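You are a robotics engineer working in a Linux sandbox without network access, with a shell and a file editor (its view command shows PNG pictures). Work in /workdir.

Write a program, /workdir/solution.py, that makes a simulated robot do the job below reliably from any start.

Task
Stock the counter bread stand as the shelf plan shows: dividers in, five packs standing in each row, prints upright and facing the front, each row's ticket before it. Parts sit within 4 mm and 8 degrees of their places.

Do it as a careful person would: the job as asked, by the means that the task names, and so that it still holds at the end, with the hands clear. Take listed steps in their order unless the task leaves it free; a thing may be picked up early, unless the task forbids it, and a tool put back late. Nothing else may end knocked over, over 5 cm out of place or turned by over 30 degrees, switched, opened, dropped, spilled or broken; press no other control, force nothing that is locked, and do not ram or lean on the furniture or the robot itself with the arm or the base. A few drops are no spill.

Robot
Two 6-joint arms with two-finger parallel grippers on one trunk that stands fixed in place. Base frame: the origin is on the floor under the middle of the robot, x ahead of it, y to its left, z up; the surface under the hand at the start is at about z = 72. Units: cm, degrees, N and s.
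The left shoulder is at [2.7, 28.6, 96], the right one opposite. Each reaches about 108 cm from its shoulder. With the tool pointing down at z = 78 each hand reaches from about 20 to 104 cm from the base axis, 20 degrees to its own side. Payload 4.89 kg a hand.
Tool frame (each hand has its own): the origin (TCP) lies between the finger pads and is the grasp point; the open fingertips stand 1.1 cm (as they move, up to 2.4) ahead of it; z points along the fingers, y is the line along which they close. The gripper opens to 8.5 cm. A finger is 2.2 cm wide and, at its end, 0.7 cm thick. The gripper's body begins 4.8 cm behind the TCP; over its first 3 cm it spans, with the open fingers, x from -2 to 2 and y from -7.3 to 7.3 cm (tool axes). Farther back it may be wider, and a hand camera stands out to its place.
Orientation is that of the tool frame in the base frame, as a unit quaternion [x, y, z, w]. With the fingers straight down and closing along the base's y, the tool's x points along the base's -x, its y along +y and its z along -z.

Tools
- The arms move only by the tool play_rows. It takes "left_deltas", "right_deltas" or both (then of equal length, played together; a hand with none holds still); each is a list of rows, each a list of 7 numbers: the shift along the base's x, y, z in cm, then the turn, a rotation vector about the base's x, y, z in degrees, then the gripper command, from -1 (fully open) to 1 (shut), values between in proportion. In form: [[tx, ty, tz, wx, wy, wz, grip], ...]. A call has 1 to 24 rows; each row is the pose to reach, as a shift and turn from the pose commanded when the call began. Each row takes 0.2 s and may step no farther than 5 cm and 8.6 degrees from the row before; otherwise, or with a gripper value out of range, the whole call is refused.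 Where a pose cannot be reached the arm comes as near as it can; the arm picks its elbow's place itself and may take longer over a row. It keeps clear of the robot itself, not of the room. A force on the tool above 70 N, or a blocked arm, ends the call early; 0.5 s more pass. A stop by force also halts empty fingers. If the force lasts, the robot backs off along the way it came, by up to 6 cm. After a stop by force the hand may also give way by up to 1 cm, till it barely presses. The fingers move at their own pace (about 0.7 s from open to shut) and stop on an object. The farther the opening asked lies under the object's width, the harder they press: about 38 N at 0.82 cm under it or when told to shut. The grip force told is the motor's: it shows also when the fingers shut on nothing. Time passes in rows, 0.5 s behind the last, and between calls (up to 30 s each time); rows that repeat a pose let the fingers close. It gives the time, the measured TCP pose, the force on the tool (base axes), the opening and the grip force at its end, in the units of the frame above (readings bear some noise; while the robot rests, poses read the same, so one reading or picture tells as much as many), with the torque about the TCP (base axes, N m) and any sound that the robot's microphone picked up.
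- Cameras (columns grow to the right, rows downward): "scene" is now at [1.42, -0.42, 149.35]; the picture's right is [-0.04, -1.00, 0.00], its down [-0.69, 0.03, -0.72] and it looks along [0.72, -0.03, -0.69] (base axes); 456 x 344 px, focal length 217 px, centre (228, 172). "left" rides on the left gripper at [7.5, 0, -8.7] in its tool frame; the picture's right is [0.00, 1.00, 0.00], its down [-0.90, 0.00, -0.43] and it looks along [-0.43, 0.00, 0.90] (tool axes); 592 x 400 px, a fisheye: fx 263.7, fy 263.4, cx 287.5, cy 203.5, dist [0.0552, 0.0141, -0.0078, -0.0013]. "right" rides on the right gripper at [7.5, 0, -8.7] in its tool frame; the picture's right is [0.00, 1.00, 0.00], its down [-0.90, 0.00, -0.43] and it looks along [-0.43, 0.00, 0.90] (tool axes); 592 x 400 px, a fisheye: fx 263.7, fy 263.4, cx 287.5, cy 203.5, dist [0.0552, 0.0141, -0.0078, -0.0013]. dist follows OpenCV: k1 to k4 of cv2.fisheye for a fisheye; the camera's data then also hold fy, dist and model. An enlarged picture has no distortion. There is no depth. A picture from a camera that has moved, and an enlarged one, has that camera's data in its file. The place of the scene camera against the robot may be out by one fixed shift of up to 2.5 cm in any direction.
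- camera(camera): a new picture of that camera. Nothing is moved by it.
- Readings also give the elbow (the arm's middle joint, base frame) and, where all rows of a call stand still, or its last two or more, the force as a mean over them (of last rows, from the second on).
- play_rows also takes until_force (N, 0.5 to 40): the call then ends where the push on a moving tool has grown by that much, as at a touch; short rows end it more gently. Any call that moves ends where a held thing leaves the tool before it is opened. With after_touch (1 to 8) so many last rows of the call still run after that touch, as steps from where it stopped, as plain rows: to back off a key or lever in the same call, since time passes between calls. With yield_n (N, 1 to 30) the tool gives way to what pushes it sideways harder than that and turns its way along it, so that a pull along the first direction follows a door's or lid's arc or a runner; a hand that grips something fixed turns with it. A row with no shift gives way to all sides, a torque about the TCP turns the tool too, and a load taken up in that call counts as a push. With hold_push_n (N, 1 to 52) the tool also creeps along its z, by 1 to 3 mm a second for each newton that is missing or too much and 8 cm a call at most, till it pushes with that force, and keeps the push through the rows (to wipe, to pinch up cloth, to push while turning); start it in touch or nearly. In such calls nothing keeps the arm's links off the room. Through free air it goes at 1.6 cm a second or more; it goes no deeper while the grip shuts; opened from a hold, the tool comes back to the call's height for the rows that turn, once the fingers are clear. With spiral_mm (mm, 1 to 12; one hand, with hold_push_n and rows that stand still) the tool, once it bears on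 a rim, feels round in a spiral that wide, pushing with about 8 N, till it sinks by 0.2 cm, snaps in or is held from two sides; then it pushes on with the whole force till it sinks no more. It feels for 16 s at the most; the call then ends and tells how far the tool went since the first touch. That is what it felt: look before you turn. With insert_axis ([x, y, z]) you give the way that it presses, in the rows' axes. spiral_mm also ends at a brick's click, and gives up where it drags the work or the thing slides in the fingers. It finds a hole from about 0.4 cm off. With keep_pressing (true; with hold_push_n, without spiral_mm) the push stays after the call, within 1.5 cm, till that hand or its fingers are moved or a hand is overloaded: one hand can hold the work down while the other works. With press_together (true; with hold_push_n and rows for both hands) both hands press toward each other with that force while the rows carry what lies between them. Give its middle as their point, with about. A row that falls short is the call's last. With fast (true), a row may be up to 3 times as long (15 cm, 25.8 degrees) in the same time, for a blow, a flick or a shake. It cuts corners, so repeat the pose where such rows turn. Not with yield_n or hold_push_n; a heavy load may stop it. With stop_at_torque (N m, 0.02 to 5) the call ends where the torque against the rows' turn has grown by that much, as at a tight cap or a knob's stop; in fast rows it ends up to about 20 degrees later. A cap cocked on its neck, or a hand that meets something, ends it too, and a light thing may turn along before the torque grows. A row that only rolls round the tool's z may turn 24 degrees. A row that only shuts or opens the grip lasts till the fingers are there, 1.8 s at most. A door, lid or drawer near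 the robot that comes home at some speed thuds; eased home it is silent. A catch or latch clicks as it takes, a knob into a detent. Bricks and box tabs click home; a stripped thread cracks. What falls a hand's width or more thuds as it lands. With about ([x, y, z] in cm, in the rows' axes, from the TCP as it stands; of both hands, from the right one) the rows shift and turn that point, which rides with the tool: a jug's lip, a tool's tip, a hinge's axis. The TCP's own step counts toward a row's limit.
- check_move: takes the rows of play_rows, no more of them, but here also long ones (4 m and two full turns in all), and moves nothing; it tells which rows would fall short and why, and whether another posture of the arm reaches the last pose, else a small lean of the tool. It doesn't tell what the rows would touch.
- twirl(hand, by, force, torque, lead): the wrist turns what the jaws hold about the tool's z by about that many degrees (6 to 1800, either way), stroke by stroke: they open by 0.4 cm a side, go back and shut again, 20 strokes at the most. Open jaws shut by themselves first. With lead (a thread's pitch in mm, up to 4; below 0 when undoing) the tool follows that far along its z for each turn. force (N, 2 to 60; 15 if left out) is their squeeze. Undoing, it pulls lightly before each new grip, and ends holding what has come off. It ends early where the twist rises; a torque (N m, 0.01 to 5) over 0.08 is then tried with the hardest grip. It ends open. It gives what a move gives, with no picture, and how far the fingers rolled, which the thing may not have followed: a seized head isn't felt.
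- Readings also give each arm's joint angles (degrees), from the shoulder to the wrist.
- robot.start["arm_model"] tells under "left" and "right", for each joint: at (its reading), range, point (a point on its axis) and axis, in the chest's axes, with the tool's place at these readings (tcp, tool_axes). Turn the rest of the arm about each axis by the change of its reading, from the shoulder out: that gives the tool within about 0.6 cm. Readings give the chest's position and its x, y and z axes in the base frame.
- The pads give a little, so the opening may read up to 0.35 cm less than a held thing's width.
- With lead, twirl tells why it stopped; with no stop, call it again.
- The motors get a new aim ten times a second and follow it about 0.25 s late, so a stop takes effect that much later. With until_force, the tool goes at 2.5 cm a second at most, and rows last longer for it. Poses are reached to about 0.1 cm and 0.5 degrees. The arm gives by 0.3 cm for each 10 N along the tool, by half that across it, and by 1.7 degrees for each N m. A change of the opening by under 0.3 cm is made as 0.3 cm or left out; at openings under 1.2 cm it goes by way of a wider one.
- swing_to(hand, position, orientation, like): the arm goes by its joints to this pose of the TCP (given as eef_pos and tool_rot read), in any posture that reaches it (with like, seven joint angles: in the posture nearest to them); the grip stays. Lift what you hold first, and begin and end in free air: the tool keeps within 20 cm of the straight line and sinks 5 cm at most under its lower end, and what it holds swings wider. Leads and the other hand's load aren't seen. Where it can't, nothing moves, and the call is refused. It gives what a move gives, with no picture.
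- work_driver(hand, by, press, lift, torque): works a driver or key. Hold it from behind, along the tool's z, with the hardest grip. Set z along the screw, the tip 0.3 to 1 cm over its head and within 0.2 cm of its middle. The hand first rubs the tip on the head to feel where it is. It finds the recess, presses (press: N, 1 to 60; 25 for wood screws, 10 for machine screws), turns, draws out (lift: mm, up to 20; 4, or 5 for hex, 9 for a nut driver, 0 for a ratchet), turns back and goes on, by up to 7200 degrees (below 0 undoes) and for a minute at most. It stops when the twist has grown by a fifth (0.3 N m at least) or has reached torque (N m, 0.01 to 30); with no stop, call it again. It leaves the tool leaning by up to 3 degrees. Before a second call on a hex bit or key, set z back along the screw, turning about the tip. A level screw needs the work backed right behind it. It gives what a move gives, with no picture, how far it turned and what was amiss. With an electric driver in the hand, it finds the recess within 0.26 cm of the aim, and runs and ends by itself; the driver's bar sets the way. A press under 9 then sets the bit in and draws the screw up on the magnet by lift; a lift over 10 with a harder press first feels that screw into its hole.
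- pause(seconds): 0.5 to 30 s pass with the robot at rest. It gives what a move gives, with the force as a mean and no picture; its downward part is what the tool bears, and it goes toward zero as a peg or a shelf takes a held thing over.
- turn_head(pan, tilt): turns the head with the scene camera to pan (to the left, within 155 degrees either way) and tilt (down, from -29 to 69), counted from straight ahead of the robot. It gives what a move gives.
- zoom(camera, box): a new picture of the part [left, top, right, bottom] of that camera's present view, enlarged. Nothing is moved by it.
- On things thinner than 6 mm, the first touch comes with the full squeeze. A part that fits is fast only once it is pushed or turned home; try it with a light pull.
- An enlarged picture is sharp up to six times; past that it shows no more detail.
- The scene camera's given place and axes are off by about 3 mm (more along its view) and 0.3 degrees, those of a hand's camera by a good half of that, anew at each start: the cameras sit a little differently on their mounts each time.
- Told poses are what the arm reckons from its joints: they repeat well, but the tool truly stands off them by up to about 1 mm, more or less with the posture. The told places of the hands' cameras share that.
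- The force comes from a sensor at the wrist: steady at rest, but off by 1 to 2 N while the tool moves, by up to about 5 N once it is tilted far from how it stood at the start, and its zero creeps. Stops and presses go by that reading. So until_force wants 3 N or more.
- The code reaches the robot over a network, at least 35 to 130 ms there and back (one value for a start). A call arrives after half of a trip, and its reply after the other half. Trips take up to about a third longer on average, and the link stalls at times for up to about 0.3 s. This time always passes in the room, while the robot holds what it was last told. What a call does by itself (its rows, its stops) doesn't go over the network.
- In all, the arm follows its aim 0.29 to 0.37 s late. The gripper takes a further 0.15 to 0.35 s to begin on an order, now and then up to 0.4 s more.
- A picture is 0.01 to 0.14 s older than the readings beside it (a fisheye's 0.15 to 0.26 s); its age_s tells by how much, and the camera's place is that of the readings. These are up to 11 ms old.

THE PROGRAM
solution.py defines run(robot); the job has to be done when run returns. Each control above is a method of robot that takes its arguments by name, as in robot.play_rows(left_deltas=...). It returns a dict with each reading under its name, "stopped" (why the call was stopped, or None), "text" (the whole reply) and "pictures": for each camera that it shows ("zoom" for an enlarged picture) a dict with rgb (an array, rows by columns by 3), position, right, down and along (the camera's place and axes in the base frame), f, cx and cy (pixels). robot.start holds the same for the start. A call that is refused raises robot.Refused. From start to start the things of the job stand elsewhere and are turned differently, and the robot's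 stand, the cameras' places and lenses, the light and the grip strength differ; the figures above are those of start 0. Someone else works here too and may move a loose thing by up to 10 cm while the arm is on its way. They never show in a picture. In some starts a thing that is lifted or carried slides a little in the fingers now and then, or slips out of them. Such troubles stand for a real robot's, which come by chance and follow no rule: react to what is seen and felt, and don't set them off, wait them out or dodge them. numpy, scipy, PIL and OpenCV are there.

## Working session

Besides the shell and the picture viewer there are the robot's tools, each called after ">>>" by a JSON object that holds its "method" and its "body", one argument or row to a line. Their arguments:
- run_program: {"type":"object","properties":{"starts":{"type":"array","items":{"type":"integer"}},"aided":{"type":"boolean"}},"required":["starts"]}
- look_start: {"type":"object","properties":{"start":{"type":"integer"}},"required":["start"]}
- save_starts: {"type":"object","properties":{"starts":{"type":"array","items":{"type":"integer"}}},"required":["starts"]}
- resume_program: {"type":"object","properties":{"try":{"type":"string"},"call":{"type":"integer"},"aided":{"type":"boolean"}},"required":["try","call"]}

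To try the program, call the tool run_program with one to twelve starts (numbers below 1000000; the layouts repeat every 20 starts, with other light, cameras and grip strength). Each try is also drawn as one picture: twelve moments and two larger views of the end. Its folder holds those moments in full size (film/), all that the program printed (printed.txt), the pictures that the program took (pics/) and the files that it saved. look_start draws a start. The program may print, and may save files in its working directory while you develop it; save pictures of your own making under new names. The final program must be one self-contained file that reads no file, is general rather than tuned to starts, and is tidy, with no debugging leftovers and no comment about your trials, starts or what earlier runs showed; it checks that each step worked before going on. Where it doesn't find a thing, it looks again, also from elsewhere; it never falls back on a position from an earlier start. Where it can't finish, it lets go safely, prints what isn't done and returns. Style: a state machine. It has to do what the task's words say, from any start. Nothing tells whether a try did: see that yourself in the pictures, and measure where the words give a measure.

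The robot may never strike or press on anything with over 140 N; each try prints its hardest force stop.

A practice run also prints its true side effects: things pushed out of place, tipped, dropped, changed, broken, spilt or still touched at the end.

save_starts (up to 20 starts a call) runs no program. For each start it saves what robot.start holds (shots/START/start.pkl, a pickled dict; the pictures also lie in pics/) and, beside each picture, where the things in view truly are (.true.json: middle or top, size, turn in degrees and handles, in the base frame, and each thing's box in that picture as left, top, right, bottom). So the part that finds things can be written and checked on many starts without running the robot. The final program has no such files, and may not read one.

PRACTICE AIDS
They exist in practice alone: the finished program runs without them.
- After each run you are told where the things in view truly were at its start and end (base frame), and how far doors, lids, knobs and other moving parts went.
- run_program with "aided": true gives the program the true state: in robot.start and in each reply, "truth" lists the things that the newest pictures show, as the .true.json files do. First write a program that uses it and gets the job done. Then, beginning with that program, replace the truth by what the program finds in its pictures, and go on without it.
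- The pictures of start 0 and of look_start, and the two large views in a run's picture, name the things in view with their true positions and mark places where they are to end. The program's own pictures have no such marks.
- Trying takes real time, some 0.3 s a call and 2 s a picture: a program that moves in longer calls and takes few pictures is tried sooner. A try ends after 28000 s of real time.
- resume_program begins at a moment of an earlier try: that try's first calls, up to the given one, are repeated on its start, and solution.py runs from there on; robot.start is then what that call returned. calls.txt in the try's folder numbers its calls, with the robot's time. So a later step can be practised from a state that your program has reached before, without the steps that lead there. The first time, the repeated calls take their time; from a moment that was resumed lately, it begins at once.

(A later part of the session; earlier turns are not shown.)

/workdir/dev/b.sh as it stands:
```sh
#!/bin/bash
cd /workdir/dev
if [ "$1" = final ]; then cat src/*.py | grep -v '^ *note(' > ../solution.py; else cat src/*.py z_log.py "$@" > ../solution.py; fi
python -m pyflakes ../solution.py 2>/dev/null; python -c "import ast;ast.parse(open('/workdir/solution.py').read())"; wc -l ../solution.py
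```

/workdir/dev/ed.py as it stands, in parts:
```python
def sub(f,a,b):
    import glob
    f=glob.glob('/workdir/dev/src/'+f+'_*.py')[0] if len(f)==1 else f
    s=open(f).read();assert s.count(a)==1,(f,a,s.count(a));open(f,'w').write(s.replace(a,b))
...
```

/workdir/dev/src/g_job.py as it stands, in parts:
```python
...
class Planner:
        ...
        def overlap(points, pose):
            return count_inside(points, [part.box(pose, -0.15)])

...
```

```bash
cd /workdir/dev && sed -n 420,810p src/g*.py
```

```text
        return max(tools, key=lambda tool: min(self.hand.arm.spare(tool), 3) - apart(self.hand.pose, tool)[1] / 180)

    def height_over(self, offset):
        return (self.hand.pose - self.tool_for(offset))[2, 3]

    # -- states

    def prepare(self):
        for hand in self.hands:
            self.cameras[hand].calibrate()
            hand.park()
        return self.survey

    def survey(self):
        """Finds the stand where it was, with the scene camera or with a hand's, and measures it from close by."""
        counter, overview = self.counter, self.look_over_counter()
        sightings = map(counter.stand_sightings, itertools.chain([overview], self.views_of(SWEEP[:5], 45)))
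        former = [] if counter.stand is None else [counter.stand]
        for rough in itertools.chain(former, itertools.chain.from_iterable(sightings)):
            for view in self.views_of([rough[:3, 3]], 36):
                slid = slide(STAND, view, rough, 14).pose
                nearer = fit([STAND], [view], slid, [2, 2, 0.1, 0, 0, 3], reaches=FAR).pose
                if any(self.measure_stand(view, guess=guess) > 0.6 for guess in (*former, nearer)):
                    self.scene.calibrate(overview, counter.stand)
                    return self.choose if counter.order else self.read_plan
        raise GiveUp("the stand is not to be found")

    def read_plan(self):
        counter = self.counter
        views = itertools.chain([self.overview], self.views_of([spot + (10, 0, 8) for spot in SWEEP[5:]], 45, 60))
        if not any(map(counter.read_plan, views)):
            raise GiveUp("the shelf plan is not to be found")
        for hand in self.hands:
            hand.tall_things = counter.plan_boxes()
        self.todo = counter.tasks()
        self.begin_task()
        return self.true_up

    def true_up(self):
        for hand in sorted(self.hands, key=lambda hand: hand is not self.hand):
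            self.cameras[self.use(hand)].true_up(self.counter.stand)
        return self.choose

    def choose(self):
        if not self.todo:
            return self.inspect
        if self.held is not None:
            return self.carry
        return self.approach if self.loose[self.part] else self.find

    def find(self):
        """Has a hand look where the part was last, where the scene camera gives a clue, and at last all over."""
        again, self.crowd = self.visits[self.find] > 1, None
        if again:
            self.look_over_counter()
        self.overview.screens = self.counter.plan_boxes() + self.counter.part_boxes(0.5)
        spots = self.last_seen + self.left_behind[self.part][:2] + self.part.clues(self.overview)
        for group in (spots, SWEEP) if again else (spots,):
            for view in self.views_of(group, 27, self.part.glance):
                self.loose[self.part] = self.loose_parts(view)
                if self.loose[self.part]:
                    return self.approach
            if again and self.traced(group):
                return self.judge
        if again:
            raise GiveUp(f"a {self.part.name} is not to be found")
        return self.find

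    def approach(self):
        """Picks a hand and a grip, and hovers over the part.

        One that has fallen into a tight spot is dragged out; one that can't be had waits till its fellows are gone."""
        poses, failures = self.loose[self.part], sum(self.failures.values())
        self.leg = self.planner().first_leg(poses[0], self.crowd, self.failures)
        fallen = self.crowd is not None and self.leg.grip not in self.part.grips
        tight = fallen and self.visits[self.drag] < failures + 3 * (self.leg.cost == np.inf or self.leg.touches > 4)
        waits = isinstance(self.part, Divider) if tight else self.leg.cost == np.inf or failures > 2
        if waits and len(poses) > 1 and not self.counter.in_stand(poses[0]):
            self.left_behind[self.part].insert(0, poses.pop(0)[:3, 3])
            self.failures.clear()
            self.crowd = None
            return self.approach
        if tight:
            return self.drag
        if self.leg.cost == np.inf:
            if self.crowd is not None:
                raise GiveUp(f"no hand can bring the {self.part.name} to its place")
            self.last_seen = [poses.pop(0)[:3, 3]]
            return self.trace
        note("leg", self.leg.hand.side, (self.part.grips + self.part.edge_grips).index(self.leg.grip), self.leg.cost, self.leg.aside, self.leg.touches, len(poses))
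        hover = raised(self.part.as_gripped(poses[0]) @ self.leg.grip.pose, 8)
        if self.use(self.leg.hand).travel(hover, self.leg.grip.ajar):
            self.failures[self.leg.grip] += 1
            return self.approach
        return self.aim if self.crowd is None else self.grasp

    def drag(self):
        """Rests the shut fingers lightly on a fallen part, and draws it along."""
        hand, tool, way = self.planner().way_out(self.loose[self.part][0], self.crowd, self.dragged_to)
        if hand is None or self.use(hand).travel(raised(tool, 10), 0.0):
            return self.approach
        self.last_seen = [(way @ self.loose[self.part].pop(0))[:3, 3]]
        self.dragged_to += self.last_seen
        hand.go(raised(tool, 4.5), 1.5)
        hand.feel(raised(tool, -1), 0.1)
        note("drag", self.leg.cost, self.leg.touches, way[:2, 3], (hand.pose - tool)[2, 3])
        hand.play([hand.pose] * 4 + hand.line(hand.pose, way @ hand.pose, 0.2), hold_push_n=3)
        note("dragged", hand.force, (hand.pose - tool)[:3, 3])
        hand.go(raised(hand.pose, 8), 1.5)
        return self.trace

    def aim(self):
        """Looks again, and goes on only if the part is right under the fingers."""
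        (source, *others), view = self.loose[self.part], self.look()
        if self.counter.in_stand(source):
            found = fit(self.part.shapes, [view], source, self.part.play_in_seat)
            seen = [found.pose, *others] if found.share > 0.4 else []
        else:
            seen = self.loose_parts(view, source)
        self.loose[self.part], self.last_seen = seen, [source[:3, 3]]
        if not seen:
            return self.trace
        note("part", self.part.name, 1, seen[0])
        return self.grasp if near(levelled(seen[0]), levelled(source), 1.5, 6) else self.approach

    def grasp(self):
        source = self.loose[self.part].pop(0)
        self.last_seen = [source[:3, 3]]
        if not self.seize(self.leg, self.part.as_gripped(source)):
            return self.trace
        self.taken_at = self.hand.pose
        return self.carry

    def carry(self):
        hand, leg = self.use(self.leg.hand), self.leg
        hand.go(shift(z=3) @ hand.pose, 1)
        goal, height = (leg.seat @ inverse(self.held), MEETING_Z) if leg.in_the_air else (self.lookout(), TRAVEL_Z)
        stopped = self.holding() and hand.travel(goal, height=height)
        if not self.holding():
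            return self.lost
        if stopped:
            return self.carry
        return self.check_offer if leg.in_the_air else self.align

    def check_offer(self):
        """The other hand looks at the print on what is held out; if that is askew, it is held out anew."""
        giver, part, seen = self.leg, self.part, self.leg.seat
        self.hand = next(hand for hand in self.hands if hand is not giver.hand)
        patience = self.visits[self.check_offer]
        if not isinstance(part, Divider):
            views, found = self.look_round(seen[:3, 3], part.stray_glances[0])
            if found.share > max(part.least_evidence, 14) and apart(found.pose, seen)[0] < 8:
                seen = found.pose
            seen = part.right_way_up(seen, views) if views else seen
        if self.holding() and not near(seen, giver.seat, 0.6 + patience / 5, 10 + 5 * patience):
            held = inverse(giver.hand.pose) @ seen
            leg = self.planner().offer(giver.hand, dataclasses.replace(giver.grip, pose=inverse(held)))
            if leg.cost < np.inf:
                self.leg, self.held = leg, held
                return self.carry
        return self.take_over if self.holding() else self.lost

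    def take_over(self):
        giver, planner = self.leg, self.planner()
        taker = planner.take_over(giver, planner.grips_beside(giver.grip))
        if taker.hand.travel(raised(giver.seat @ taker.grip.pose, 8), taker.grip.ajar):
            return self.check_offer
        if not self.seize(taker, giver.seat):
            return self.check_offer
        giver.hand.grip(giver.grip.ajar)
        giver.hand.go(giver.hand.pose @ shift(z=-10), 1)
        giver.hand.park()
        return self.carry

    def align(self):
        """Measures the stand, and the part in the fingers, in one picture."""
        view, tool = self.look(WIDEST if isinstance(self.part, Divider) else WIDE), self.hand.pose
        if self.measure_stand(view, [self.part.box(tool @ self.held, 0.4)]) < 0.45 and not self.visits[self.survey]:
            return self.survey
        found = self.part.fit_in_hand(view, tool @ self.held)
        note("part", self.part.name, found.share, found.pose)
        if found.share > 0.3:
            self.held = inverse(tool) @ found.pose
        return self.revise if self.skew(self.leg.grip) > 10 else self.enter

    def revise(self):
        """A part that has rolled in the fingers goes the way that suits this grip, or else the floor levels it."""
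        planner, seat = self.planner(), self.leg.seat
        leg = planner.joined({(self.hand, grip): self.skew(grip) / 3 for grip in self.part.grips}, planner.legs)
        self.leg = leg if leg.cost < 20 else self.leg
        note("revised", leg.cost, self.skew(self.leg.grip), self.leg.seat[:3, 3])
        if self.skew(self.leg.grip) > 10:
            self.held = inverse(self.leg.grip.pose)
        return self.enter if near(self.leg.seat, seat, 0.1, 1) else self.carry

    def enter(self):
        """Brings the part to just over its seat."""
        hand, part = self.hand, self.part
        self.probe = part.probes[self.visits[self.back_out] % len(part.probes)]
        entry = self.tool_for(part.entry)
        if hand.follow([(shift(z=max(self.height_over(part.entry), 0)) @ entry, 2), (entry, 1.5)]):
            return self.back_out
        return self.perch if isinstance(part, Divider) else self.insert

    def perch(self):
        """Stands a divider in its slots with its nose on the front wall, and grips it anew in case it has slid.

        If the slots then press it sideways, the hand is off their middle."""
        hand, grip, perch = self.hand, self.leg.grip, self.part.perch
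        hand.go(self.tool_for(shift(z=1) @ perch), 0.4, until_force=5)
        short = hand.feel(self.tool_for(shift(z=-0.7) @ perch), 0.15)
        note("sag", self.height_over(perch), hand.force)
        if not 0 < short < 2.2:
            return self.back_out
        hand.grip(grip.ajar)
        self.held = inverse(grip.pose) @ twist(untwist(grip.pose @ self.held) * [0, 1, 0, 1, 0, 1])
        hand.go(self.tool_for(perch), 0.4, until_force=5)
        unloaded = hand.force
        hand.close(grip)
        self.probe = shift(y=GIVE * (hand.force - unloaded) @ self.counter.stand[:3, 1]) @ self.probe
        note("sides", self.probe[1, 3], 0)
        return self.feel_wall

    def feel_wall(self):
        """Lifts the divider a little and backs it up to the stand's back wall, till it gets no farther."""
        start, wall, beyond = (self.tool_for(nose_down(5, x, 5.0)) for x in (-0.7, 0, 1.3))
        if self.hand.go(start, 0.7):
            return self.back_out
        if self.hand.feel(beyond, 0.06) > 1.3:
            self.hand.feel(beyond, 0.06)
        felt = (self.hand.pose - wall)[:3, 3] @ self.counter.stand[:3, 0]
        note("wall", felt, self.hand.force)
        self.probe = shift(x=felt - 0.04) @ self.probe
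        return self.insert if self.holding() else self.lost

    def insert(self):
        part = self.part
        self.hand.follow([(self.tool_for(pose), step) for pose, step in part.way_down], until_force=part.push)
        note("in", (self.hand.pose - self.tool_for(np.eye(4)))[:3, 3], self.hand.force)
        height = self.height_over(np.eye(4))
        if self.holding() and height < 0.6 + part.leeway * min(self.visits[self.back_out], 2):
            return self.release
        return self.feel_slot if self.holding() and height < 1.6 and isinstance(part, Ticket) else self.back_out

    def feel_slot(self):
        """A ticket that stands on its holder's rim feels round for the slot."""
        self.hand.play([self.hand.pose] * 2, hold_push_n=6, spiral_mm=4, insert_axis=[0, 0, -1])
        off = (self.hand.pose - self.tool_for(np.eye(4)))[:3, 3] @ self.counter.stand[:3, :3]
        note("in", off, self.hand.force)
        self.probe = shift(*off[:2]) @ self.probe
        return self.release if self.holding() and off[2] < 0.45 else self.back_out

    def back_out(self):
        """The part has caught on something: it is lifted, and brought up again."""
        if not self.holding():
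            return self.lost
        self.hand.go(shift(z=max(1 - self.height_over(self.part.entry), 0)) @ self.hand.pose, 1)
        return self.show if isinstance(self.part, Divider) else self.carry

    def show(self):
        """Turns a divider's face to the scene camera, with the dark stand behind it, to see how it is held."""
        hand, grip, part = self.hand, self.leg.grip, self.part
        hand.travel(self.crosswise(shift(*self.counter.stand[:3, 3]) @ shift(x=-13, z=17)))
        meant = hand.pose @ inverse(grip.pose)
        view = self.scene.look(filled(*part.box(meant, 4)), hand_boxes(hand.pose, hand.opening))
        slip = part.slip(view, meant)
        note("shown", 0, slip)
        self.held = inverse(grip.pose) @ shift(*slip[:3])
        return self.level if abs(slip[4]) > 5 and self.visits[self.level] < 4 and self.holding() else self.carry

    def level(self):
        """Rights a tipped divider in the fingers by pressing its low end on the floor of the free rows."""
        tool = self.crosswise(self.counter.stand @ shift(-4, SLOT_Y[1], 4.4))
        if not self.hand.travel(shift(z=8) @ tool):
            self.hand.go(tool, 0.35, until_force=12)
        return self.show

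    def release(self):
        hand, part = self.hand, self.part
        upright, self.held = self.tool_for(np.eye(4)), None
        hand.grip(self.leg.grip.width + part.let_go)
        hand.follow([(shift(z=lift) @ upright, step) for lift, step in ((1.7, 0.35), (3.8, 0.7), (9, 2))])
        return self.verify

    def verify(self):
        """Looks at what was set down; at a ticket from the front, to see that it is level and the right way up."""
        part, stand = self.part, self.counter.stand
        place = part.as_set_down(self.leg.seat)
        spots = [apply(stand, place[:3, 3])] if isinstance(part, Ticket) else []
        view = next(self.views_of(spots, 27, part.glance, heading(stand)), None)
        if not self.measure_part(place, view):
            return self.trace
        if view and part.lacks_lettering(self.seen, view):
            self.seen, self.crowd = self.seen @ turn(x=180), self.crowd_round(self.seen, [view])
        return self.judge

    def judge(self):
        """A part that is not in its seat is taken up again; a pack in its seat has to lean like its fellows."""
        if not self.part.is_in(self.counter.stand @ self.task.seat, self.seen):
            self.loose[self.part].insert(0, self.seen)
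            return self.approach
        if isinstance(self.part, Pack) and not 9 < roll_and_lean(self.seen)[1] < 21.5 and self.visits[self.lean] < 3:
            return self.lean
        return self.tick_off

    def lean(self):
        """With the shut fingers, tips an upright pack back, or pushes in the foot of one that slouches."""
        hand, grip, stand = self.use(self.leg.hand), self.leg.grip, self.counter.stand
        middle = shift(*self.seen[:3, 3]) @ turn(z=heading(stand))

        def at(x, z):
            return middle @ shift(x, 0, z) @ grip.pose

        if roll_and_lean(self.seen)[1] < 15:
            height, end = 1.5, 0.3 * self.visits[self.lean] - 1.75
        else:
            height, end = -0.5, (inverse(middle) @ stand @ self.task.seat)[0, 3] - 2.6
        hand.travel(at(-3.2, 8), 0.0)
        hand.go(at(-3.2, 3.5), 1)
        hand.follow([(at(-3.2, height), 0.5), (at(end, height), 0.25)], until_force=4)
        hand.follow([(at(end - 0.4, height + 0.5), 0.5), (at(end + 1.4, 9), 2)])
        hand.grip(grip.ajar)
        return self.judge if self.measure_part(self.task.seat) else self.trace

    def tick_off(self):
        done = self.todo.pop(0)
        self.counter.placed.append(done)
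        self.begin_task()
        return self.choose if self.todo and isinstance(self.part, type(done.part)) else self.inspect

    def lost(self):
        """The part has left the fingers."""
        self.held, self.last_seen = None, [np.append(self.leg.hand.pose[:2, 3], TABLE_Z + 3)]
        self.left_behind[self.part] += self.last_seen
        self.use(self.leg.hand)
        return self.trace

    def trace(self):
        """Looks for the part in any posture near where it was last."""
        return self.judge if self.traced(self.last_seen) else self.find

    def give_up(self):
        """Puts back what is held, and goes on without this kind of part if the rest can do without it."""
        if self.held is not None:
            hand = self.use(self.leg.hand)
            hand.travel(shift(z=8) @ self.taken_at)
            hand.go(self.taken_at, 0.4, until_force=4)
            hand.grip(self.leg.grip.ajar)
            self.held = None
        dropped = [task for task in self.todo if task.part is self.part or isinstance(self.part, Divider)]
        self.undone += dropped
        self.todo = self.todo[len(dropped):]
        self.begin_task()
        return self.choose

    def inspect(self):
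        """Looks over the packs. One that was disturbed after it had been placed is seen to again if it can be had."""
        counter = self.counter
        packs = [task for task in counter.placed if isinstance(task.part, Pack)]
        spots = [apply(counter.stand, (-3, y, 5)) for y in SLOT_Y if packs]
        views = list(self.views_of(spots, 27, 25, heading(counter.stand)))
        if views:
            self.measure_stand(views[-1])
            self.disturbed = [task for task in packs if counter.disturbed(task, views)]
            note("disturbed", [(task.part.name, task.seat[0, 3]) for task in self.disturbed])
        task = next(filter(counter.is_foremost, self.disturbed), None)
        if task is None or not self.repairs_left:
            return self.choose if self.todo else self.finish
        counter.placed = [other for other in counter.placed if other is not task]
        self.todo, self.disturbed, self.repairs_left = [task, *self.todo], [], self.repairs_left - 1
        self.begin_task()
        return self.revisit

    def revisit(self):
        """Hovers over a part as if it had just been set down."""
        leg = self.leg = cheapest(self.planner().legs)
        if leg.cost == np.inf:
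            raise GiveUp(f"no hand reaches the disturbed {self.part.name}")
        tool = self.counter.over(self.part, leg.seat, shift(z=9)) @ leg.grip.pose
        return self.revisit if self.use(leg.hand).travel(tool, leg.grip.ajar) else self.verify

    def finish(self):
        self.hand.park()


def run(robot):
    Job(robot).run()
```

```bash
cd /workdir/dev && cat t99.py && cat x_drop.py x13.py x12.py && cat ed.py
```

```text
__name__='x';exec(open('/workdir/dev/t97.py').read())
def one(a):
    run,i=a;job,V=job_at(run,i);S=job.counter.stand;pl=job.planner();l0=pl.first_leg(job.seen,job.crowd,job.failures);t=time.time()
    h,tool,w=pl.way_out(job.seen,job.crowd,[]);t=time.time()-t;l=pl.first_leg(w@job.seen,job.crowd,job.failures);P=inverse(S)@job.seen
    print(run,i,job.part.name,P[:3,3].round(1),round(heading(P)),'now %.0f/%.0f'%(l0.cost,l0.touches),'->',(S[:3,:3].T@w[:3,3])[:2].round(1),'%.0f/%.0f'%(l.cost,l.touches),'%.0fs'%t,flush=True)
for i in sys.argv[2:]: one((sys.argv[1],int(i)))

# ---- DEV: injected drops
_RNG=[None];_PLAN=[None]
def _plan(job):
    if _PLAN[0] is None:
        r=_RNG[0]=np.random.default_rng(int(job.link.robot.start['pictures']['scene']['rgb'].sum())+SEED)
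        _PLAN[0]=WHEN(r);_w('   dropplan',_PLAN[0])
    return _PLAN[0]
AT=lambda r,L:r.uniform(1,12) if r.random()<.6 else r.uniform(10,25)
_carry=Job.carry
def _dcarry(self):
    k=20-len(self.todo)
    if k not in _plan(self): return _carry(self)
    _PLAN[0].remove(k);r=_RNG[0];hand=self.hand
    hand.go(shift(z=3)@hand.pose,1)
    def play(poses,opening=None,**o):
        d=np.cumsum([apart(a,b)[0] for a,b in zip([hand.pose]+poses,poses)])
        at=AT(r,d[-1])
        j=min(int(np.searchsorted(d,at)),20);origin=hand.pose;g=[1-2*x/FULL_OPENING for x in(hand.asked,self.leg.grip.width+.9)]
        rows=[[*(p-origin)[:3,3].tolist(),*untwist(p@inverse(origin))[3:].tolist(),g[i>=j]] for i,p in enumerate((poses+poses[-1:]*3)[:j+3])]
        self.link.call('play_rows',**{hand.side+'_deltas':rows});self.link.call('pause',seconds=1);hand.grip(hand.asked);_w('   DROP',at,d[-1]);return 'x'
    hand.play=lambda *a,**k:(hand.__dict__.pop('play'),play(*a,**k))[1]
    hand.travel(self.lookout())
    return self.lost
Job.carry=_dcarry
SEED=9
WHEN=lambda r:[3+5*k+2+int(r.integers(5)) for k in range(3)]
AT=lambda r,L:r.uniform(.55*L,1.05*L)
_tasks=Counter.tasks
Counter.tasks=lambda s:_tasks(s)[:17]
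Job.VISITS=12
SEED=7
WHEN=lambda r:[17,18,19]
AT=lambda r,L:r.uniform(5,L)
def sub(f,a,b):
    import glob
    f=glob.glob('/workdir/dev/src/'+f+'_*.py')[0] if len(f)==1 else f
    s=open(f).read();assert s.count(a)==1,(f,a,s.count(a));open(f,'w').write(s.replace(a,b))
def between(f,a,b,new):
    import glob
    s=open(glob.glob('/workdir/dev/src/'+f+'_*.py')[0]).read();i=s.index(a);j=s.index(b,i);sub(f,s[i:j],new)
```

```bash
cd /workdir/dev && PYTHONPATH=. python - <<'E'
from ed import sub
sub('e','''                  for side in (-90, 90) for y in (-1.3, 1.3) for yaw in (-90, 90)
                  for z, tilt, cost in ((-1.2, 0, 0), (-1.2, -20, 0), (-1.2, 20, 0), (-0.6, 0, 3))]''','''                  for side in (-90, 90) for y in (-1.3, 1.3) for yaw in (-90, 90)
                  for z, slant, cost in ((-1.2, 20, 0), (-1.2, 12, 0), (-0.6, 7, 3)) for tilt in (-slant, slant)]''')
sub('g','overlap(walls, source) + 40:','overlap(walls, source) + 90:')
E
./b.sh; nproc
(python t99.py 062_start9 115 118 27 30 33 66 75 > /tmp/a1.txt 2>&1 &
python t99.py 062_start5 60 66 > /tmp/a2.txt 2>&1 &
python t99.py 062_start2 67 70 76 > /tmp/a3.txt 2>&1 &
python t99.py 062_start3 20 29 77 133 142 > /tmp/a4.txt 2>&1 & wait); cat /tmp/a[1-4].txt
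```

```text
2107 ../solution.py
2
062_start9 115 blue pack [-2.1  0.1  4.3] 1 now inf/0 -> [-0.9 -0.5] 12/0 21s
062_start9 118 blue pack [-5.2  0.1  4.3] -1 now 16/15 -> [ 1.9 -0.6] 12/0 43s
062_start9 27 green pack [ 4.3 -0.3  4.3] 84 now 12/0 -> [-3.   0.3] 12/0 20s
062_start9 30 green pack [ 2.3 -1.1  4.3] 86 now 13/0 -> [-0.7  0.8] 12/0 21s
062_start9 33 green pack [ 1.6 -0.5  4.3] 84 now 12/0 -> [0.1 1. ] 12/0 20s
062_start9 66 pink pack [4.1 1.3 4.2] 92 now inf/0 -> [-2.6 -1.6] 12/0 12s
062_start9 75 pink pack [-0.2 -0.6  4.2] 94 now 12/0 -> [0.9 0.3] 12/0 21s
062_start5 60 pink pack [-0.5  0.3  4.2] -110 now 13/0 -> [-1.   0.1] 13/0 33s
062_start5 66 pink pack [-2.  -0.3  4.1] -111 now 14/2 -> [ 2.8 -1.1] 13/1 46s
062_start2 67 pink pack [3.8 0.3 4.5] 84 now inf/0 -> [-2.7 -1.2] 13/0 17s
062_start2 70 pink pack [1.8 0.5 4.2] 87 now inf/0 -> [-1.5 -1.3] 12/1 22s
062_start2 76 pink pack [ 0.8 -1.5  4.5] 85 now 13/1 -> [0.3 0.9] 12/0 31s
062_start3 20 green pack [  3.7 -13.    4.4] -90 now 14/0 -> [-2.  0.] 14/0 31s
062_start3 29 green pack [  1.9 -12.4   4. ] -90 now 15/3 -> [-0. -1.] 14/0 47s
062_start3 77 pink pack [-18.5  -3.9   1.6] 14 now 18/32 -> [ 0.2 16. ] 12/0 58s
062_start3 133 blue pack [-13.   -2.8   3.4] -4 now 18/25 -> [-3.   0.2] 12/0 15s
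062_start3 142 blue pack [-18.5  -4.    1.6] 6 now 14/8 -> [-0.6  0.8] 13/2 20s
```

```bash
cd /workdir/dev && cp -r src bak/src063 && ./b.sh x_drop.py x13.py
```

```text
2138 ../solution.py
```

>>> {"method": "run_program", "body": {
  "starts": [2,3,9,6,14,17],
  "aided": true
}}

```text
start 2: the program ran to its end; ended at 1707 s after 664 calls; force stops 0; side effects: none; picture: runs/063_start2/film.png
truly, at the start (base frame, cm): counter bread stand middle [71.9, 0.8, 76.0], turned -93.0 degrees; row divider middle [71.8, -44.5, 75.3], turned -78.0 degrees; row divider middle [72.5, -48.0, 75.3], turned -78.0 degrees; fresh soft roll pack middle [59.1, -28.6, 75.7], turned -96.0 degrees; fresh soft roll pack middle [64.3, -29.1, 75.7], turned -95.0 degrees; fresh soft roll pack middle [69.5, -29.5, 75.7], turned -95.0 degrees; fresh soft roll pack middle [74.6, -30.0, 75.7], turned -96.0 degrees; fresh soft roll pack middle [79.7, -30.4, 75.7], turned -96.0 degrees; soft roll ticket middle [89.2, -46.0, 75.0], turned -92.0 degrees; fresh milk roll pack middle [73.2, 46.4, 75.7], turned -102.0 degrees; fresh milk roll pack middle [78.3, 45.4, 75.7], turned -102.0 degrees; fresh milk roll pack middle [83.4, 44.3, 75.7], turned -102.0 degrees; fresh milk roll pack middle [88.5, 43.3, 75.7], turned -102.0 degrees; fresh milk roll pack middle [93.5, 42.3, 75.7], turned -103.0 degrees; milk roll ticket middle [89.7, -30.8, 75.0], turned -92.0 degrees; fresh bean roll pack middle [70.7, 34.2, 75.7], turned -102.0 degrees
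truly, at the end (base frame, cm): counter bread stand middle [71.9, 0.8, 76.0], turned -93.0 degrees; row divider middle [74.1, 6.9, 76.9], turned -93.0 degrees; row divider middle [73.4, -5.6, 76.9], turned -93.0 degrees; fresh soft roll pack middle [81.3, 12.8, 77.7], turned -94.0 degrees; fresh soft roll pack middle [77.7, 12.8, 77.7], turned -95.0 degrees; fresh soft roll pack middle [73.8, 13.2, 77.7], turned -88.0 degrees; fresh soft roll pack middle [70.3, 13.5, 77.7], turned -90.0 degrees; fresh soft roll pack middle [66.7, 13.6, 77.7], turned -92.0 degrees; soft roll ticket middle [89.2, -46.0, 75.0], turned -92.0 degrees; fresh milk roll pack middle [80.6, 0.2, 77.7], turned -93.0 degrees; fresh milk roll pack middle [76.9, 0.5, 77.7], turned -92.0 degrees; fresh milk roll pack middle [73.4, 0.6, 77.7], turned -92.0 degrees; fresh milk roll pack middle [69.8, 0.9, 77.7], turned -92.0 degrees; fresh milk roll pack middle [66.2, 1.1, 77.7], turned -91.0 degrees; milk roll ticket middle [89.7, -30.8, 75.0], turned -92.0 degrees; fresh bean roll pack middle [79.9, -12.3, 77.7], turned -93.0 degrees
The stand is stocked.

start 3: the program ran to its end; ended at 1876 s after 716 calls; force stops 0; side effects: none; picture: runs/063_start3/film.png
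truly, at the start (base frame, cm): counter bread stand middle [82.2, 1.1, 76.0], turned 170.0 degrees; row divider middle [79.6, -39.9, 75.3], turned -81.0 degrees; row divider middle [80.1, -43.4, 75.3], turned -81.0 degrees; fresh soft roll pack middle [67.1, -25.4, 75.7], turned -87.0 degrees; fresh soft roll pack middle [72.3, -25.1, 75.7], turned -87.0 degrees; fresh soft roll pack middle [77.4, -24.8, 75.7], turned -87.0 degrees; fresh soft roll pack middle [82.6, -24.4, 75.7], turned -87.0 degrees; fresh soft roll pack middle [87.7, -24.1, 75.7], turned -87.0 degrees; soft roll ticket middle [98.0, -35.5, 75.0], turned -123.0 degrees; fresh milk roll pack middle [73.0, 43.0, 75.7], turned -91.0 degrees; fresh milk roll pack middle [78.2, 42.9, 75.7], turned -92.0 degrees; fresh milk roll pack middle [83.4, 42.8, 75.7], turned -91.0 degrees; fresh milk roll pack middle [88.6, 42.7, 75.7], turned -91.0 degrees; fresh milk roll pack middle [93.7, 42.6, 75.7], turned -92.0 degrees; milk roll ticket middle [106.3, -22.7, 75.0], turned -123.0 degrees; fresh bean roll pack middle [72.7, 30.5, 75.7], turned -91.0 degrees
truly, at the end (base frame, cm): counter bread stand middle [82.2, 1.1, 76.0], turned 170.0 degrees; row divider middle [88.1, -1.9, 76.9], turned -10.0 degrees; row divider middle [75.7, 0.3, 76.9], turned 170.0 degrees; fresh soft roll pack middle [93.3, -9.7, 77.7], turned 170.0 degrees; fresh soft roll pack middle [93.8, -6.2, 77.7], turned 169.0 degrees; fresh soft roll pack middle [94.5, -2.7, 77.7], turned 170.0 degrees; fresh soft roll pack middle [95.1, 0.9, 77.7], turned 170.0 degrees; fresh soft roll pack middle [95.7, 4.5, 77.7], turned 170.0 degrees; soft roll ticket middle [98.0, -35.5, 75.0], turned -123.0 degrees; fresh milk roll pack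 middle [81.0, -7.5, 77.7], turned 171.0 degrees; fresh milk roll pack middle [81.5, -3.9, 77.7], turned 172.0 degrees; fresh milk roll pack middle [82.2, -0.4, 77.7], turned 171.0 degrees; fresh milk roll pack middle [82.5, 3.3, 77.7], turned 172.0 degrees; fresh milk roll pack middle [83.4, 6.8, 77.7], turned 172.0 degrees; milk roll ticket middle [106.3, -22.7, 75.0], turned -123.0 degrees; fresh bean roll pack middle [68.5, -5.4, 77.7], turned 170.0 degrees
The stand is stocked.

start 9: the program ran to its end; ended at 1412 s after 608 calls; force stops 0; side effects: none; picture: runs/063_start9/film.png
truly, at the start (base frame, cm): counter bread stand middle [71.9, -9.7, 76.0], turned -97.0 degrees; row divider middle [64.6, -49.4, 75.3], turned -100.0 degrees; row divider middle [63.9, -52.9, 75.3], turned -100.0 degrees; fresh soft roll pack middle [52.5, -39.0, 75.7], turned -91.0 degrees; fresh soft roll pack middle [57.7, -39.1, 75.7], turned -91.0 degrees; fresh soft roll pack middle [62.9, -39.2, 75.7], turned -91.0 degrees; fresh soft roll pack middle [68.1, -39.2, 75.7], turned -91.0 degrees; fresh soft roll pack middle [73.2, -39.3, 75.7], turned -92.0 degrees; soft roll ticket middle [92.3, -51.2, 75.0], turned -71.0 degrees; fresh milk roll pack middle [63.7, 32.5, 75.7], turned -81.0 degrees; fresh milk roll pack middle [68.8, 33.3, 75.7], turned -81.0 degrees; fresh milk roll pack middle [73.9, 34.1, 75.7], turned -81.0 degrees; fresh milk roll pack middle [79.1, 34.9, 75.7], turned -81.0 degrees; fresh milk roll pack middle [84.1, 35.8, 75.7], turned -82.0 degrees; milk roll ticket middle [87.3, -36.9, 75.0], turned -71.0 degrees; fresh bean roll pack middle [65.6, 20.1, 75.7], turned -81.0 degrees
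truly, at the end (base frame, cm): counter bread stand middle [71.9, -9.7, 76.0], turned -97.0 degrees; row divider middle [74.5, -3.7, 76.9], turned -97.0 degrees; row divider middle [73.0, -16.2, 76.9], turned -97.0 degrees; fresh soft roll pack middle [82.2, 1.6, 77.7], turned -97.0 degrees; fresh soft roll pack middle [78.6, 2.0, 77.7], turned -97.0 degrees; fresh soft roll pack middle [75.0, 2.5, 77.7], turned -97.0 degrees; fresh soft roll pack middle [71.5, 3.0, 77.7], turned -97.0 degrees; fresh soft roll pack middle [67.9, 3.4, 77.7], turned -96.0 degrees; soft roll ticket middle [92.3, -51.2, 75.0], turned -71.0 degrees; fresh milk roll pack middle [80.5, -11.0, 77.7], turned -97.0 degrees; fresh milk roll pack middle [76.9, -10.4, 77.7], turned -96.0 degrees; fresh milk roll pack middle [73.4, -9.9, 77.7], turned -97.0 degrees; fresh milk roll pack middle [69.8, -9.4, 77.7], turned -96.0 degrees; fresh milk roll pack middle [66.2, -8.9, 77.7], turned -96.0 degrees; milk roll ticket middle [87.3, -36.9, 75.0], turned -71.0 degrees; fresh bean roll pack middle [78.9, -23.5, 77.7], turned -98.0 degrees
The stand is stocked.

start 6: the program ran to its end; ended at 1586 s after 626 calls; force stops 0; side effects: none; picture: runs/063_start6/film.png
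truly, at the start (base frame, cm): counter bread stand middle [72.2, -11.1, 76.0], turned -88.0 degrees; row divider middle [73.4, -54.4, 75.3], turned -71.0 degrees; row divider middle [74.6, -57.8, 75.3], turned -71.0 degrees; fresh soft roll pack middle [63.5, -38.8, 75.7], turned -90.0 degrees; fresh soft roll pack middle [68.7, -38.8, 75.7], turned -90.0 degrees; fresh soft roll pack middle [73.9, -38.8, 75.7], turned -90.0 degrees; fresh soft roll pack middle [79.1, -38.8, 75.7], turned -90.0 degrees; fresh soft roll pack middle [84.2, -38.8, 75.7], turned -91.0 degrees; soft roll ticket middle [92.9, -40.6, 75.0], turned -83.0 degrees; fresh milk roll pack middle [76.3, 36.0, 75.7], turned -102.0 degrees; fresh milk roll pack middle [81.4, 35.0, 75.7], turned -102.0 degrees; fresh milk roll pack middle [86.5, 34.0, 75.7], turned -101.0 degrees; fresh milk roll pack middle [91.6, 32.9, 75.7], turned -102.0 degrees; fresh milk roll pack middle [96.6, 32.0, 75.7], turned -102.0 degrees; milk roll ticket middle [91.1, -25.5, 75.0], turned -83.0 degrees; fresh bean roll pack middle [73.8, 23.7, 75.7], turned -102.0 degrees
truly, at the end (base frame, cm): counter bread stand middle [72.5, -11.1, 76.0], turned -88.0 degrees; row divider middle [74.2, -4.7, 76.9], turned -88.0 degrees; row divider middle [74.5, -17.3, 76.9], turned -88.0 degrees; fresh soft roll pack middle [80.9, 1.8, 77.7], turned -89.0 degrees; fresh soft roll pack middle [77.3, 1.6, 77.7], turned -88.0 degrees; fresh soft roll pack middle [73.7, 1.6, 77.7], turned -88.0 degrees; fresh soft roll pack middle [70.1, 1.7, 77.7], turned -88.0 degrees; fresh soft roll pack middle [66.5, 1.4, 77.7], turned -87.0 degrees; soft roll ticket middle [92.9, -40.6, 75.0], turned -83.0 degrees; fresh milk roll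 pack middle [81.2, -10.6, 77.7], turned -88.0 degrees; fresh milk roll pack middle [77.6, -10.8, 77.7], turned -88.0 degrees; fresh milk roll pack middle [74.0, -11.0, 77.7], turned -87.0 degrees; fresh milk roll pack middle [70.2, -11.1, 77.7], turned -89.0 degrees; fresh milk roll pack middle [66.4, -11.4, 77.7], turned -87.0 degrees; milk roll ticket middle [91.1, -25.5, 75.0], turned -83.0 degrees; fresh bean roll pack middle [81.5, -23.4, 77.7], turned -88.0 degrees
The stand is stocked.

start 14: the program ran to its end; ended at 1315 s after 509 calls; force stops 0; side effects: none; picture: runs/063_start14/film.png
truly, at the start (base frame, cm): counter bread stand middle [72.4, 1.0, 76.0], turned -95.0 degrees; row divider middle [73.6, -42.6, 75.3], turned -73.0 degrees; row divider middle [74.6, -46.0, 75.3], turned -73.0 degrees; fresh soft roll pack middle [60.9, -29.9, 75.7], turned -91.0 degrees; fresh soft roll pack middle [66.1, -29.9, 75.7], turned -91.0 degrees; fresh soft roll pack middle [71.3, -29.9, 75.7], turned -91.0 degrees; fresh soft roll pack middle [76.5, -29.9, 75.7], turned -91.0 degrees; fresh soft roll pack middle [81.6, -29.9, 75.7], turned -91.0 degrees; soft roll ticket middle [96.0, -43.8, 75.0], turned -99.0 degrees; fresh milk roll pack middle [74.5, 47.5, 75.7], turned -108.0 degrees; fresh milk roll pack middle [79.4, 46.0, 75.7], turned -108.0 degrees; fresh milk roll pack middle [84.4, 44.4, 75.7], turned -108.0 degrees; fresh milk roll pack middle [89.4, 42.8, 75.7], turned -108.0 degrees; fresh milk roll pack middle [94.2, 41.3, 75.7], turned -108.0 degrees; milk roll ticket middle [98.5, -28.8, 75.0], turned -99.0 degrees; fresh bean roll pack middle [70.7, 35.6, 75.7], turned -108.0 degrees
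truly, at the end (base frame, cm): counter bread stand middle [72.4, 1.0, 76.0], turned -95.0 degrees; row divider middle [74.9, 7.1, 76.9], turned -95.0 degrees; row divider middle [73.7, -5.4, 76.9], turned -95.0 degrees; fresh soft roll pack middle [82.2, 12.8, 77.7], turned -95.0 degrees; fresh soft roll pack middle [78.3, 13.4, 77.4], turned -94.0 degrees; fresh soft roll pack middle [74.3, 13.5, 77.7], turned -93.0 degrees; fresh soft roll pack middle [70.8, 13.8, 77.7], turned -95.0 degrees; fresh soft roll pack middle [67.3, 14.1, 77.7], turned -97.0 degrees; soft roll ticket middle [96.0, -43.8, 75.0], turned -99.0 degrees; fresh milk roll pack middle [81.1, 0.3, 77.7], turned -95.0 degrees; fresh milk roll pack middle [69.5, 1.2, 76.1], turned -7.0 degrees; fresh milk roll pack middle [83.7, 44.7, 75.7], turned -110.0 degrees; fresh milk roll pack middle [88.6, 43.0, 75.7], turned -110.0 degrees; fresh milk roll pack middle [93.4, 41.4, 75.7], turned -110.0 degrees; milk roll ticket middle [98.5, -28.8, 75.0], turned -99.0 degrees; fresh bean roll pack middle [80.0, -12.2, 77.7], turned -95.0 degrees
Trouble: no hand can bring the blue pack to its place.
Not done: green pack, green pack, blue pack, blue pack, blue pack, blue pack.

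start 17: the program ran to its end; ended at 1312 s after 505 calls; force stops 0; side effects: none; picture: runs/063_start17/film.png
truly, at the start (base frame, cm): counter bread stand middle [81.2, 2.2, 76.0], turned -91.0 degrees; row divider middle [74.1, -42.1, 75.3], turned -102.0 degrees; row divider middle [73.4, -45.7, 75.3], turned -102.0 degrees; fresh soft roll pack middle [65.0, -28.9, 75.7], turned -86.0 degrees; fresh soft roll pack middle [70.1, -28.5, 75.7], turned -86.0 degrees; fresh soft roll pack middle [75.3, -28.0, 75.7], turned -86.0 degrees; fresh soft roll pack middle [80.5, -27.6, 75.7], turned -86.0 degrees; fresh soft roll pack middle [85.6, -27.2, 75.7], turned -86.0 degrees; soft roll ticket middle [102.0, -37.9, 75.0], turned -75.0 degrees; fresh milk roll pack middle [63.9, 42.5, 75.7], turned -90.0 degrees; fresh milk roll pack middle [69.1, 42.5, 75.7], turned -91.0 degrees; fresh milk roll pack middle [74.3, 42.4, 75.7], turned -90.0 degrees; fresh milk roll pack middle [79.5, 42.4, 75.7], turned -90.0 degrees; fresh milk roll pack middle [84.6, 42.4, 75.7], turned -91.0 degrees; milk roll ticket middle [98.0, -23.2, 75.0], turned -75.0 degrees; fresh bean roll pack middle [63.9, 30.0, 75.7], turned -90.0 degrees
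truly, at the end (base frame, cm): counter bread stand middle [81.2, 2.2, 76.0], turned -91.0 degrees; row divider middle [83.2, 8.5, 76.9], turned -90.0 degrees; row divider middle [83.0, -4.1, 76.9], turned -90.0 degrees; fresh soft roll pack middle [90.0, 14.7, 77.7], turned -91.0 degrees; fresh soft roll pack middle [86.4, 14.7, 77.7], turned -90.0 degrees; fresh soft roll pack middle [82.8, 14.8, 77.7], turned -90.0 degrees; fresh soft roll pack middle [79.2, 14.7, 77.7], turned -90.0 degrees; fresh soft roll pack middle [75.6, 14.8, 77.7], turned -89.0 degrees; soft roll ticket middle [102.0, -37.9, 75.0], turned -75.0 degrees; fresh milk roll pack middle [78.6, 0.9, 76.1], turned -178.0 degrees; fresh milk roll pack middle [68.7, 42.5, 75.7], turned -92.0 degrees; fresh milk roll pack middle [73.9, 42.5, 75.7], turned -91.0 degrees; fresh milk roll pack middle [79.1, 42.4, 75.7], turned -92.0 degrees; fresh milk roll pack middle [84.2, 42.4, 75.7], turned -92.0 degrees; milk roll ticket middle [98.0, -23.2, 75.0], turned -75.0 degrees; fresh bean roll pack middle [89.8, -10.5, 77.7], turned -91.0 degrees
Trouble: no hand can bring the blue pack to its place.
Not done: blue pack, blue pack, blue pack, blue pack, blue pack.
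```

```bash
cd /workdir/dev && cat ep.py && python ep.py '063_start14' 60 && python ep.py '063_start17' 60
```

```text
# ep.py RUN [maxlen]: one line for each episode from 'lost' to tick_off / give_up
import sys,re,subprocess
n=int(sys.argv[2]) if len(sys.argv)>2 else 330
for run in re.split(r'(?m)^(?=\d{3}_start)',subprocess.run(['python','/workdir/dev/k.py',sys.argv[1]],capture_output=True,text=True).stdout)[1:]:
    for m in re.finditer(r'lost@.*?(tick_off|give_up)',run.replace('\n',' ')):
        s=m[0]
        for a,b in((r'<leg (.)\w+ (\d+) \S+ \S+ (\d+)[^>]*>',r'\1\2/\3'),(r'grasp <seize (\S+) (\S+) (\d+)[^>]*>',r'[\1 \2 \3]'),(r'<seize (\S+) (\S+) (\d+)[^>]*>',r'[\2 \3]'),(r'drag <drag \S+ \S+ \[ ?(\S+) +(\S+) ?\][^>]*>',lambda m:'D(%.0f,%.0f)'%(float(m[1]),float(m[2]))),
                   (r'(align|verify|lean|check_offer) \{[^}]*\}',lambda m:m[1][0].upper()),(r'approach@\d+|trace|carry|insert|<THUD call>',''),(r'\{(v\d+) (\d+)\.\d',r'{\1 \2'),(r' t\d+\}','}'),(r'take_over','TO'),(r' +',' ')): s=re.sub(a,b,s)
        print(run.split()[0][9:],'OK' if m[1]=='tick_off' else 'FAIL',s[:n if m[1]=='give_up' else n//2])
14 OK lost@139 {v27 83 (-2,-0,4) r-4
14 OK lost@246 {v46 117 (6,-0,4) r-1
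14 FAIL lost@429 {v80 79 (-2,-1,4) r-3,-88 y89 e0.1} D(1,1) {v83 72 
17 OK lost@98 {v19 94 (3,13,4) r-1,-
17 OK lost@325 {v61 75 (-4,-11,6) r2
17 FAIL lost@430 {v79 69 (2,-1,4) r-0,-81 y-80 e0.1} D(-1,1) {v82 74
```

```bash
cd /workdir/dev && python ep.py '063*' 1400 | cut -c1-1400; cat k.py | head -50
```

```text
14 OK lost@139 {v27 83 (-2,-0,4) r-4,-90 y2 e0.3} r54/0 [0.0 6.55 6] C TO [3.51 5] A V L tick_off
14 OK lost@246 {v46 117 (6,-0,4) r-1,84 y-5 e0.4} D(-2,0) {v49 117 (4,-0,4) r-1,82 y-5 e0.5} r19/0 [0.0 6.53 5] C TO [3.48 4] A V L tick_off
14 FAIL lost@429 {v80 79 (-2,-1,4) r-3,-88 y89 e0.1} D(1,1) {v83 72 (-2,-0,4) r-2,-89 y87 e0.3} D(-8,1) {v86 75 (-3,-0,4) r-4,-87 y89 e0.2} D(-16,2) {v89 63 (-3,0,4) r-4,-88 y88 e0.2} {v92 84 (-3,0,4) r-4,-87 y90 e0.1} give_up
17 OK lost@98 {v19 94 (3,13,4) r-1,-92 y-1 e0.2} l56/0 [0.0 6.6 5] C TO [3.52 7] A V l0/0 {v25 1 (-7,0,6) r0,-2 y2 e0.0} [0.0 3.44 5] A V L tick_off
17 OK lost@325 {v61 75 (-4,-11,6) r25,91 y-94} D(-1,-0) {v64 82 (-4,-11,6) r24,97 y-97} l30/0 [0.0 6.6 5] C TO [3.48 7] A V L tick_off
17 FAIL lost@430 {v79 69 (2,-1,4) r-0,-81 y-80 e0.1} D(-1,1) {v82 74 (1,-0,4) r-1,-84 y-82 e0.2} D(-12,-2) {v85 65 (-3,-1,4) r-1,-86 y-91 e0.1} {v88 70 (-3,-1,4) r-1,-85 y-90 e0.2} D(-16,0) {v91 52 (-3,-1,4) r-1,-88 y-88 e0.3} {v94 70 (-3,-1,4) r-1,-84 y-87 e0.1} give_up
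2 OK lost@137 {v30 72 (-5,-11,5) r15,-86 y74 e0.3} {v33 86 (-5,-11,5) r15,-88 y73 e0.4} r47/1 [0.0 6.64 4] C TO [3.56 4] A V L tick_off
2 OK lost@335 {v68 59 (3,1,5) r-1,78 y84} {v71 93 (3,1,4) r2,88 y86} D(-3,-1) {v74 95 (1,-0,4) r3,87 y87} l34/3 [0.0 6.55 4] C TO [3.47 5] A V L tick_off
2 OK lost@446 {v89 48 (-1,25,4) r27,-61 y-47 e0.1} {v92 60 (-2,25,4) r27,-67 y-45 e0.1} l17/87 grasp {v95 56 (-2,25,4) r27,-66 y-45 e0.1} l17/83 grasp {v98 58 (-2,25,4) r27,-68 y-45 e0.1} D(-8,3) {v101 63 (-8,26,3) r19,-88 y-36 e0.1} D(-4,3) {v104 59 (-14,26,2) r-2,-84 y-35 e0.0} l56/0 [0.0 6.47 2] C TO [3.44 4] A V L tick_off
3 OK lost@97 {v20 93 (3,-14,4) r-3,91 y-92 e0.4} D(1,2) {v23 105 (1,-13,4) r-1,90 y-94 e0.4} r34/0 grasp {v26 106 (1,-13,4) r-1,90 y-94 e0.3} r41/0 [0.0 6.66 6] C TO [3.54 5] A V L tick_off
3 OK lost@389 {v72 72 (-18,-2,2) r-3,-81 y12} {v75 86 (-18,-1,2) r-3,-83 y12} D(8,-2) {v78 89 (-18,6,2) r-2,-83 y12} l52/0 [0.0 6.6 5] C TO [3.47 5] A V L tick_off
3 OK lost@608 {v114 59 (-19,-2,2) r-3,-80 y13 e0.1} {v117 70 (-19,-2,2) r-2,-84 y12 e0.1} D(4,-2) {v120 67 (-18,3,2) r-2,-84 y13 e0.1} l58/0 [0.0 6.56 8] C TO [3.4 7] A V L tick_off
6 OK lost@117 {v24 71 (6,-15,5) r19,94 y-109 e0.2} {v27 93 (6,-14,6) r20,94 y-105 e0.3} D(-3,1) {v30 99 (1,-13,4) r-1,86 y-87 e0.5} r28/1 [0.0 6.56 4] C TO [3.44 4] A V L tick_off
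6 OK lost@264 {v53 69 (-2,-2,4) r-5,-86 y84 e0.5} {v56 92 (-2,-2,4) r-3,-82 y86 e0.3} D(3,1) {v59 87 (1,-1,4) r-3,-86 y87 e0.2} l58/1 [0.0 6.56 4] C TO [3.48 6] A V L tick_off
6 OK lost@546 {v107 69 (-7,0,5) r1,-55 y4 e0.2} r5/14 [0.46 3.4 4] lost@566 {v110 69 (-6,-0,5) r1,-59 y1 e0.2} r0/16 [0.0 4.12 6] {v113 58 (-7,-0,6) r0,-39 y1 e0.2} r2/4 [0.0 3.4 3] A V L tick_off
9 OK lost@124 {v24 100 (5,-0,5) r-15,91 y156 e0.3} r19/0 [0.23 6.63 4] lost@142 {v27 103 (5,-0,4) r-1,88 y167 e0.2} r41/3 [0.0 6.75 5] C TO [3.51 5] A V L tick_off
9 OK lost@308 {v54 61 (-2,-0,4) r-4,-84 y-3} {v57 80 (-3,-0,4) r-2,-84 y-0} l56/0 [0.0 6.63 5] C TO [3.51 6] A V L tick_off
9 OK lost@496 {v88 50 (-4,0,5) r-9,-84 y-17 e0.2} l47/2 [0.0 6.47 5] C TO [3.47 5] A V L tick_off
# compact log: k.py RUN [from to]
import sys,re,glob
for d in sorted(glob.glob('/workdir/runs/%s/res.txt'%sys.argv[1])):
    o=[d.split('/')[3]];lo,hi=(map(int,sys.argv[2:4]) if len(sys.argv)>2 else (0,1e9));call=0
    for l in open(d):
        w=l.split()
        if l[0]!=' ' and 'call' in w: call=int(w[w.index('call')+1])
        if not lo<=call<=hi: continue
        if l[0]!=' ':
            if w[0] in('prepare','survey','read_plan','true_up','choose','judge','enter','real','feel_wall','release','aim') or (w[0]=='END' and 'divider' not in l): continue
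            o.append(l.strip() if w[0]=='END' else ('\n' if w[0] in('approach','lost') else '')+w[0]+('@%d'%call if w[0] in('approach','lost') else ''))
        elif w[0]=='view': v=w[1]
        elif w[0]=='part':
            m=re.match(r' +part (\w+ ?[a-z]*) (\S+) at \[(.*?)\] roll,lean \[(.*?)\] yaw (\S+)(?: err \[(.*?)\].*tilt (\d+))?',l)
            f=lambda s,n=0:','.join('%.*f'%(n,float(x)) for x in s.split())
            o.append('{v%s %s (%s) r%s y%s%s}'%(v,f(m[2],1),f(m[3]),f(m[4]),f(m[5]),' e%.1f t%s'%(sum(float(x)**2 for x in m[6].split())**.5,m[7]) if m[6] else ''))
        elif w[0] in('leg','seize','drag','DROP','sag','wall','THUD','revised','disturbed','shown','INJ'): o.append('<'+re.sub(r' +',' ',' '.join(w[:9 if w[0] in('shown','INJ') else 6 if w[0] in('leg','drag','revised','disturbed') else 4 if w[0]=='seize' else 2]))+'>')
    print(*o)
```

```bash
cd /workdir/dev && cat t97.py && cat t110.py | head -40; cat v.py | head -20
```

```text
# offline: rebuild the job at a traced view and list the planner's options
exec(open('/workdir/dev/h.py').read())
class FakeRobot:
    def __init__(s,st): s.start=st
def job_at(run,i):
    R=Run(run);st=pickle.load(open(sorted(glob.glob('/workdir/shots/*/start.pkl'))[0],'rb'));job=Job(FakeRobot(st));c=job.counter
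    V=[R.view(j) for j in(i-2,i-1,i)];c.stand=V[-1].stand;c.order=COLOURS;T=c.tasks()
    name,share,P=[x[1] for x in R.notes(i) if x[0]=='part'][0]
    done=collections.Counter()
    for l in open(glob.glob(f'/workdir/runs/{run}/res.txt')[0]):
        if l.startswith('tick_off'): done[' '.join(w for w in l.split()[1:3] if not w.isdigit())]+=1
        if l.split()==['view',str(i)]: break
    for t in T:
        if done[t.part.name]>0: done[t.part.name]-=1;c.placed.append(t)
        elif job.todo or t.part.name==name: job.todo.append(t)
    job.seen=job.part.right_way_up(P,V);job.crowd=job.crowd_round(job.seen,V);return job,V
if __name__=='__main__':
    job,V=job_at(sys.argv[1],int(sys.argv[2]));pl=job.planner();part=job.part;source=job.seen;crowd=job.crowd;S=job.counter.stand
    leg=pl.first_leg(source,crowd,job.failures);print(leg.cost,leg.touches,len(pl.holds([part.as_gripped(source)],part.edge_grips,.6)))
    top=part.body(source)[:,2].max()-source[2,3]
    for angle in range(0,360,30):
        spot=frame(source[:3,part.half.argmax()],UP,source[:3,3])@turn(z=angle)@shift(x=-part.half[2]/2)
        holds={h:c+count_inside(crowd,gripper_boxes(shift(z=top)@spot@h[1].pose,0.0))/6 for h,c in pl.holds([shift(z=top)@spot],FINGERTIPS,.6).items()}
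        o=[]
        for d in(3,6,9,12):
            m=part.as_gripped(shift(*(d*spot[:3,0]))@source);o.append('b%d c%d h%d'%(count_inside(crowd,[part.box(m)]),part.cramped(m,crowd),len(pl.holds([m],part.edge_grips,.6))))
        print(round(heading(inverse(S)@spot)),round(min(holds.values(),default=99),1),*o,sep=' | ')
__name__='x';exec(open('/workdir/dev/t97.py').read())
job,V=job_at('062_start9',33);pl=job.planner()
for z in (-1.2,-0.6):
  for y in (1.3,1.8,2.3):
    for tilt in (0,7,12,20):
        g=Grip(turn(y=-90) @ grip_pose((0, -y, z), 6.9, -90, tilt), 6.9, 8.2, 6.65, 0, soft=True)
        print(z,y,tilt,[job.part.grips.index(x) for x in pl.grips_beside(g)],[round(float(pl.offer(h,g).cost),1) for h in job.hands])
exec(open('/workdir/dev/h.py').read())
R=Run(sys.argv[1]);sc=float(sys.argv[2]);ims=[]
for i in map(int,sys.argv[3:]):
    v=R.view(i);it=[]
    for tag,a in R.notes(i):
        if tag=='stand': it.append((STAND,a[1]))
        if tag=='part':
            n=a[0].split();P=Divider() if n[0]=='divider' else {'pack':Pack,'ticket':Ticket}[n[1]](n[0]);it+=[(s,a[2]) for s in P.shapes]
    im=overlay(v,it if not os.environ.get('RAW') else [],sc);cv2.putText(im,f'{i} {v.state}',(5,20),0,.6,(255,0,255),2);ims.append(im)
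mont(ims,min(len(ims),int(os.environ.get('C',3))))
```

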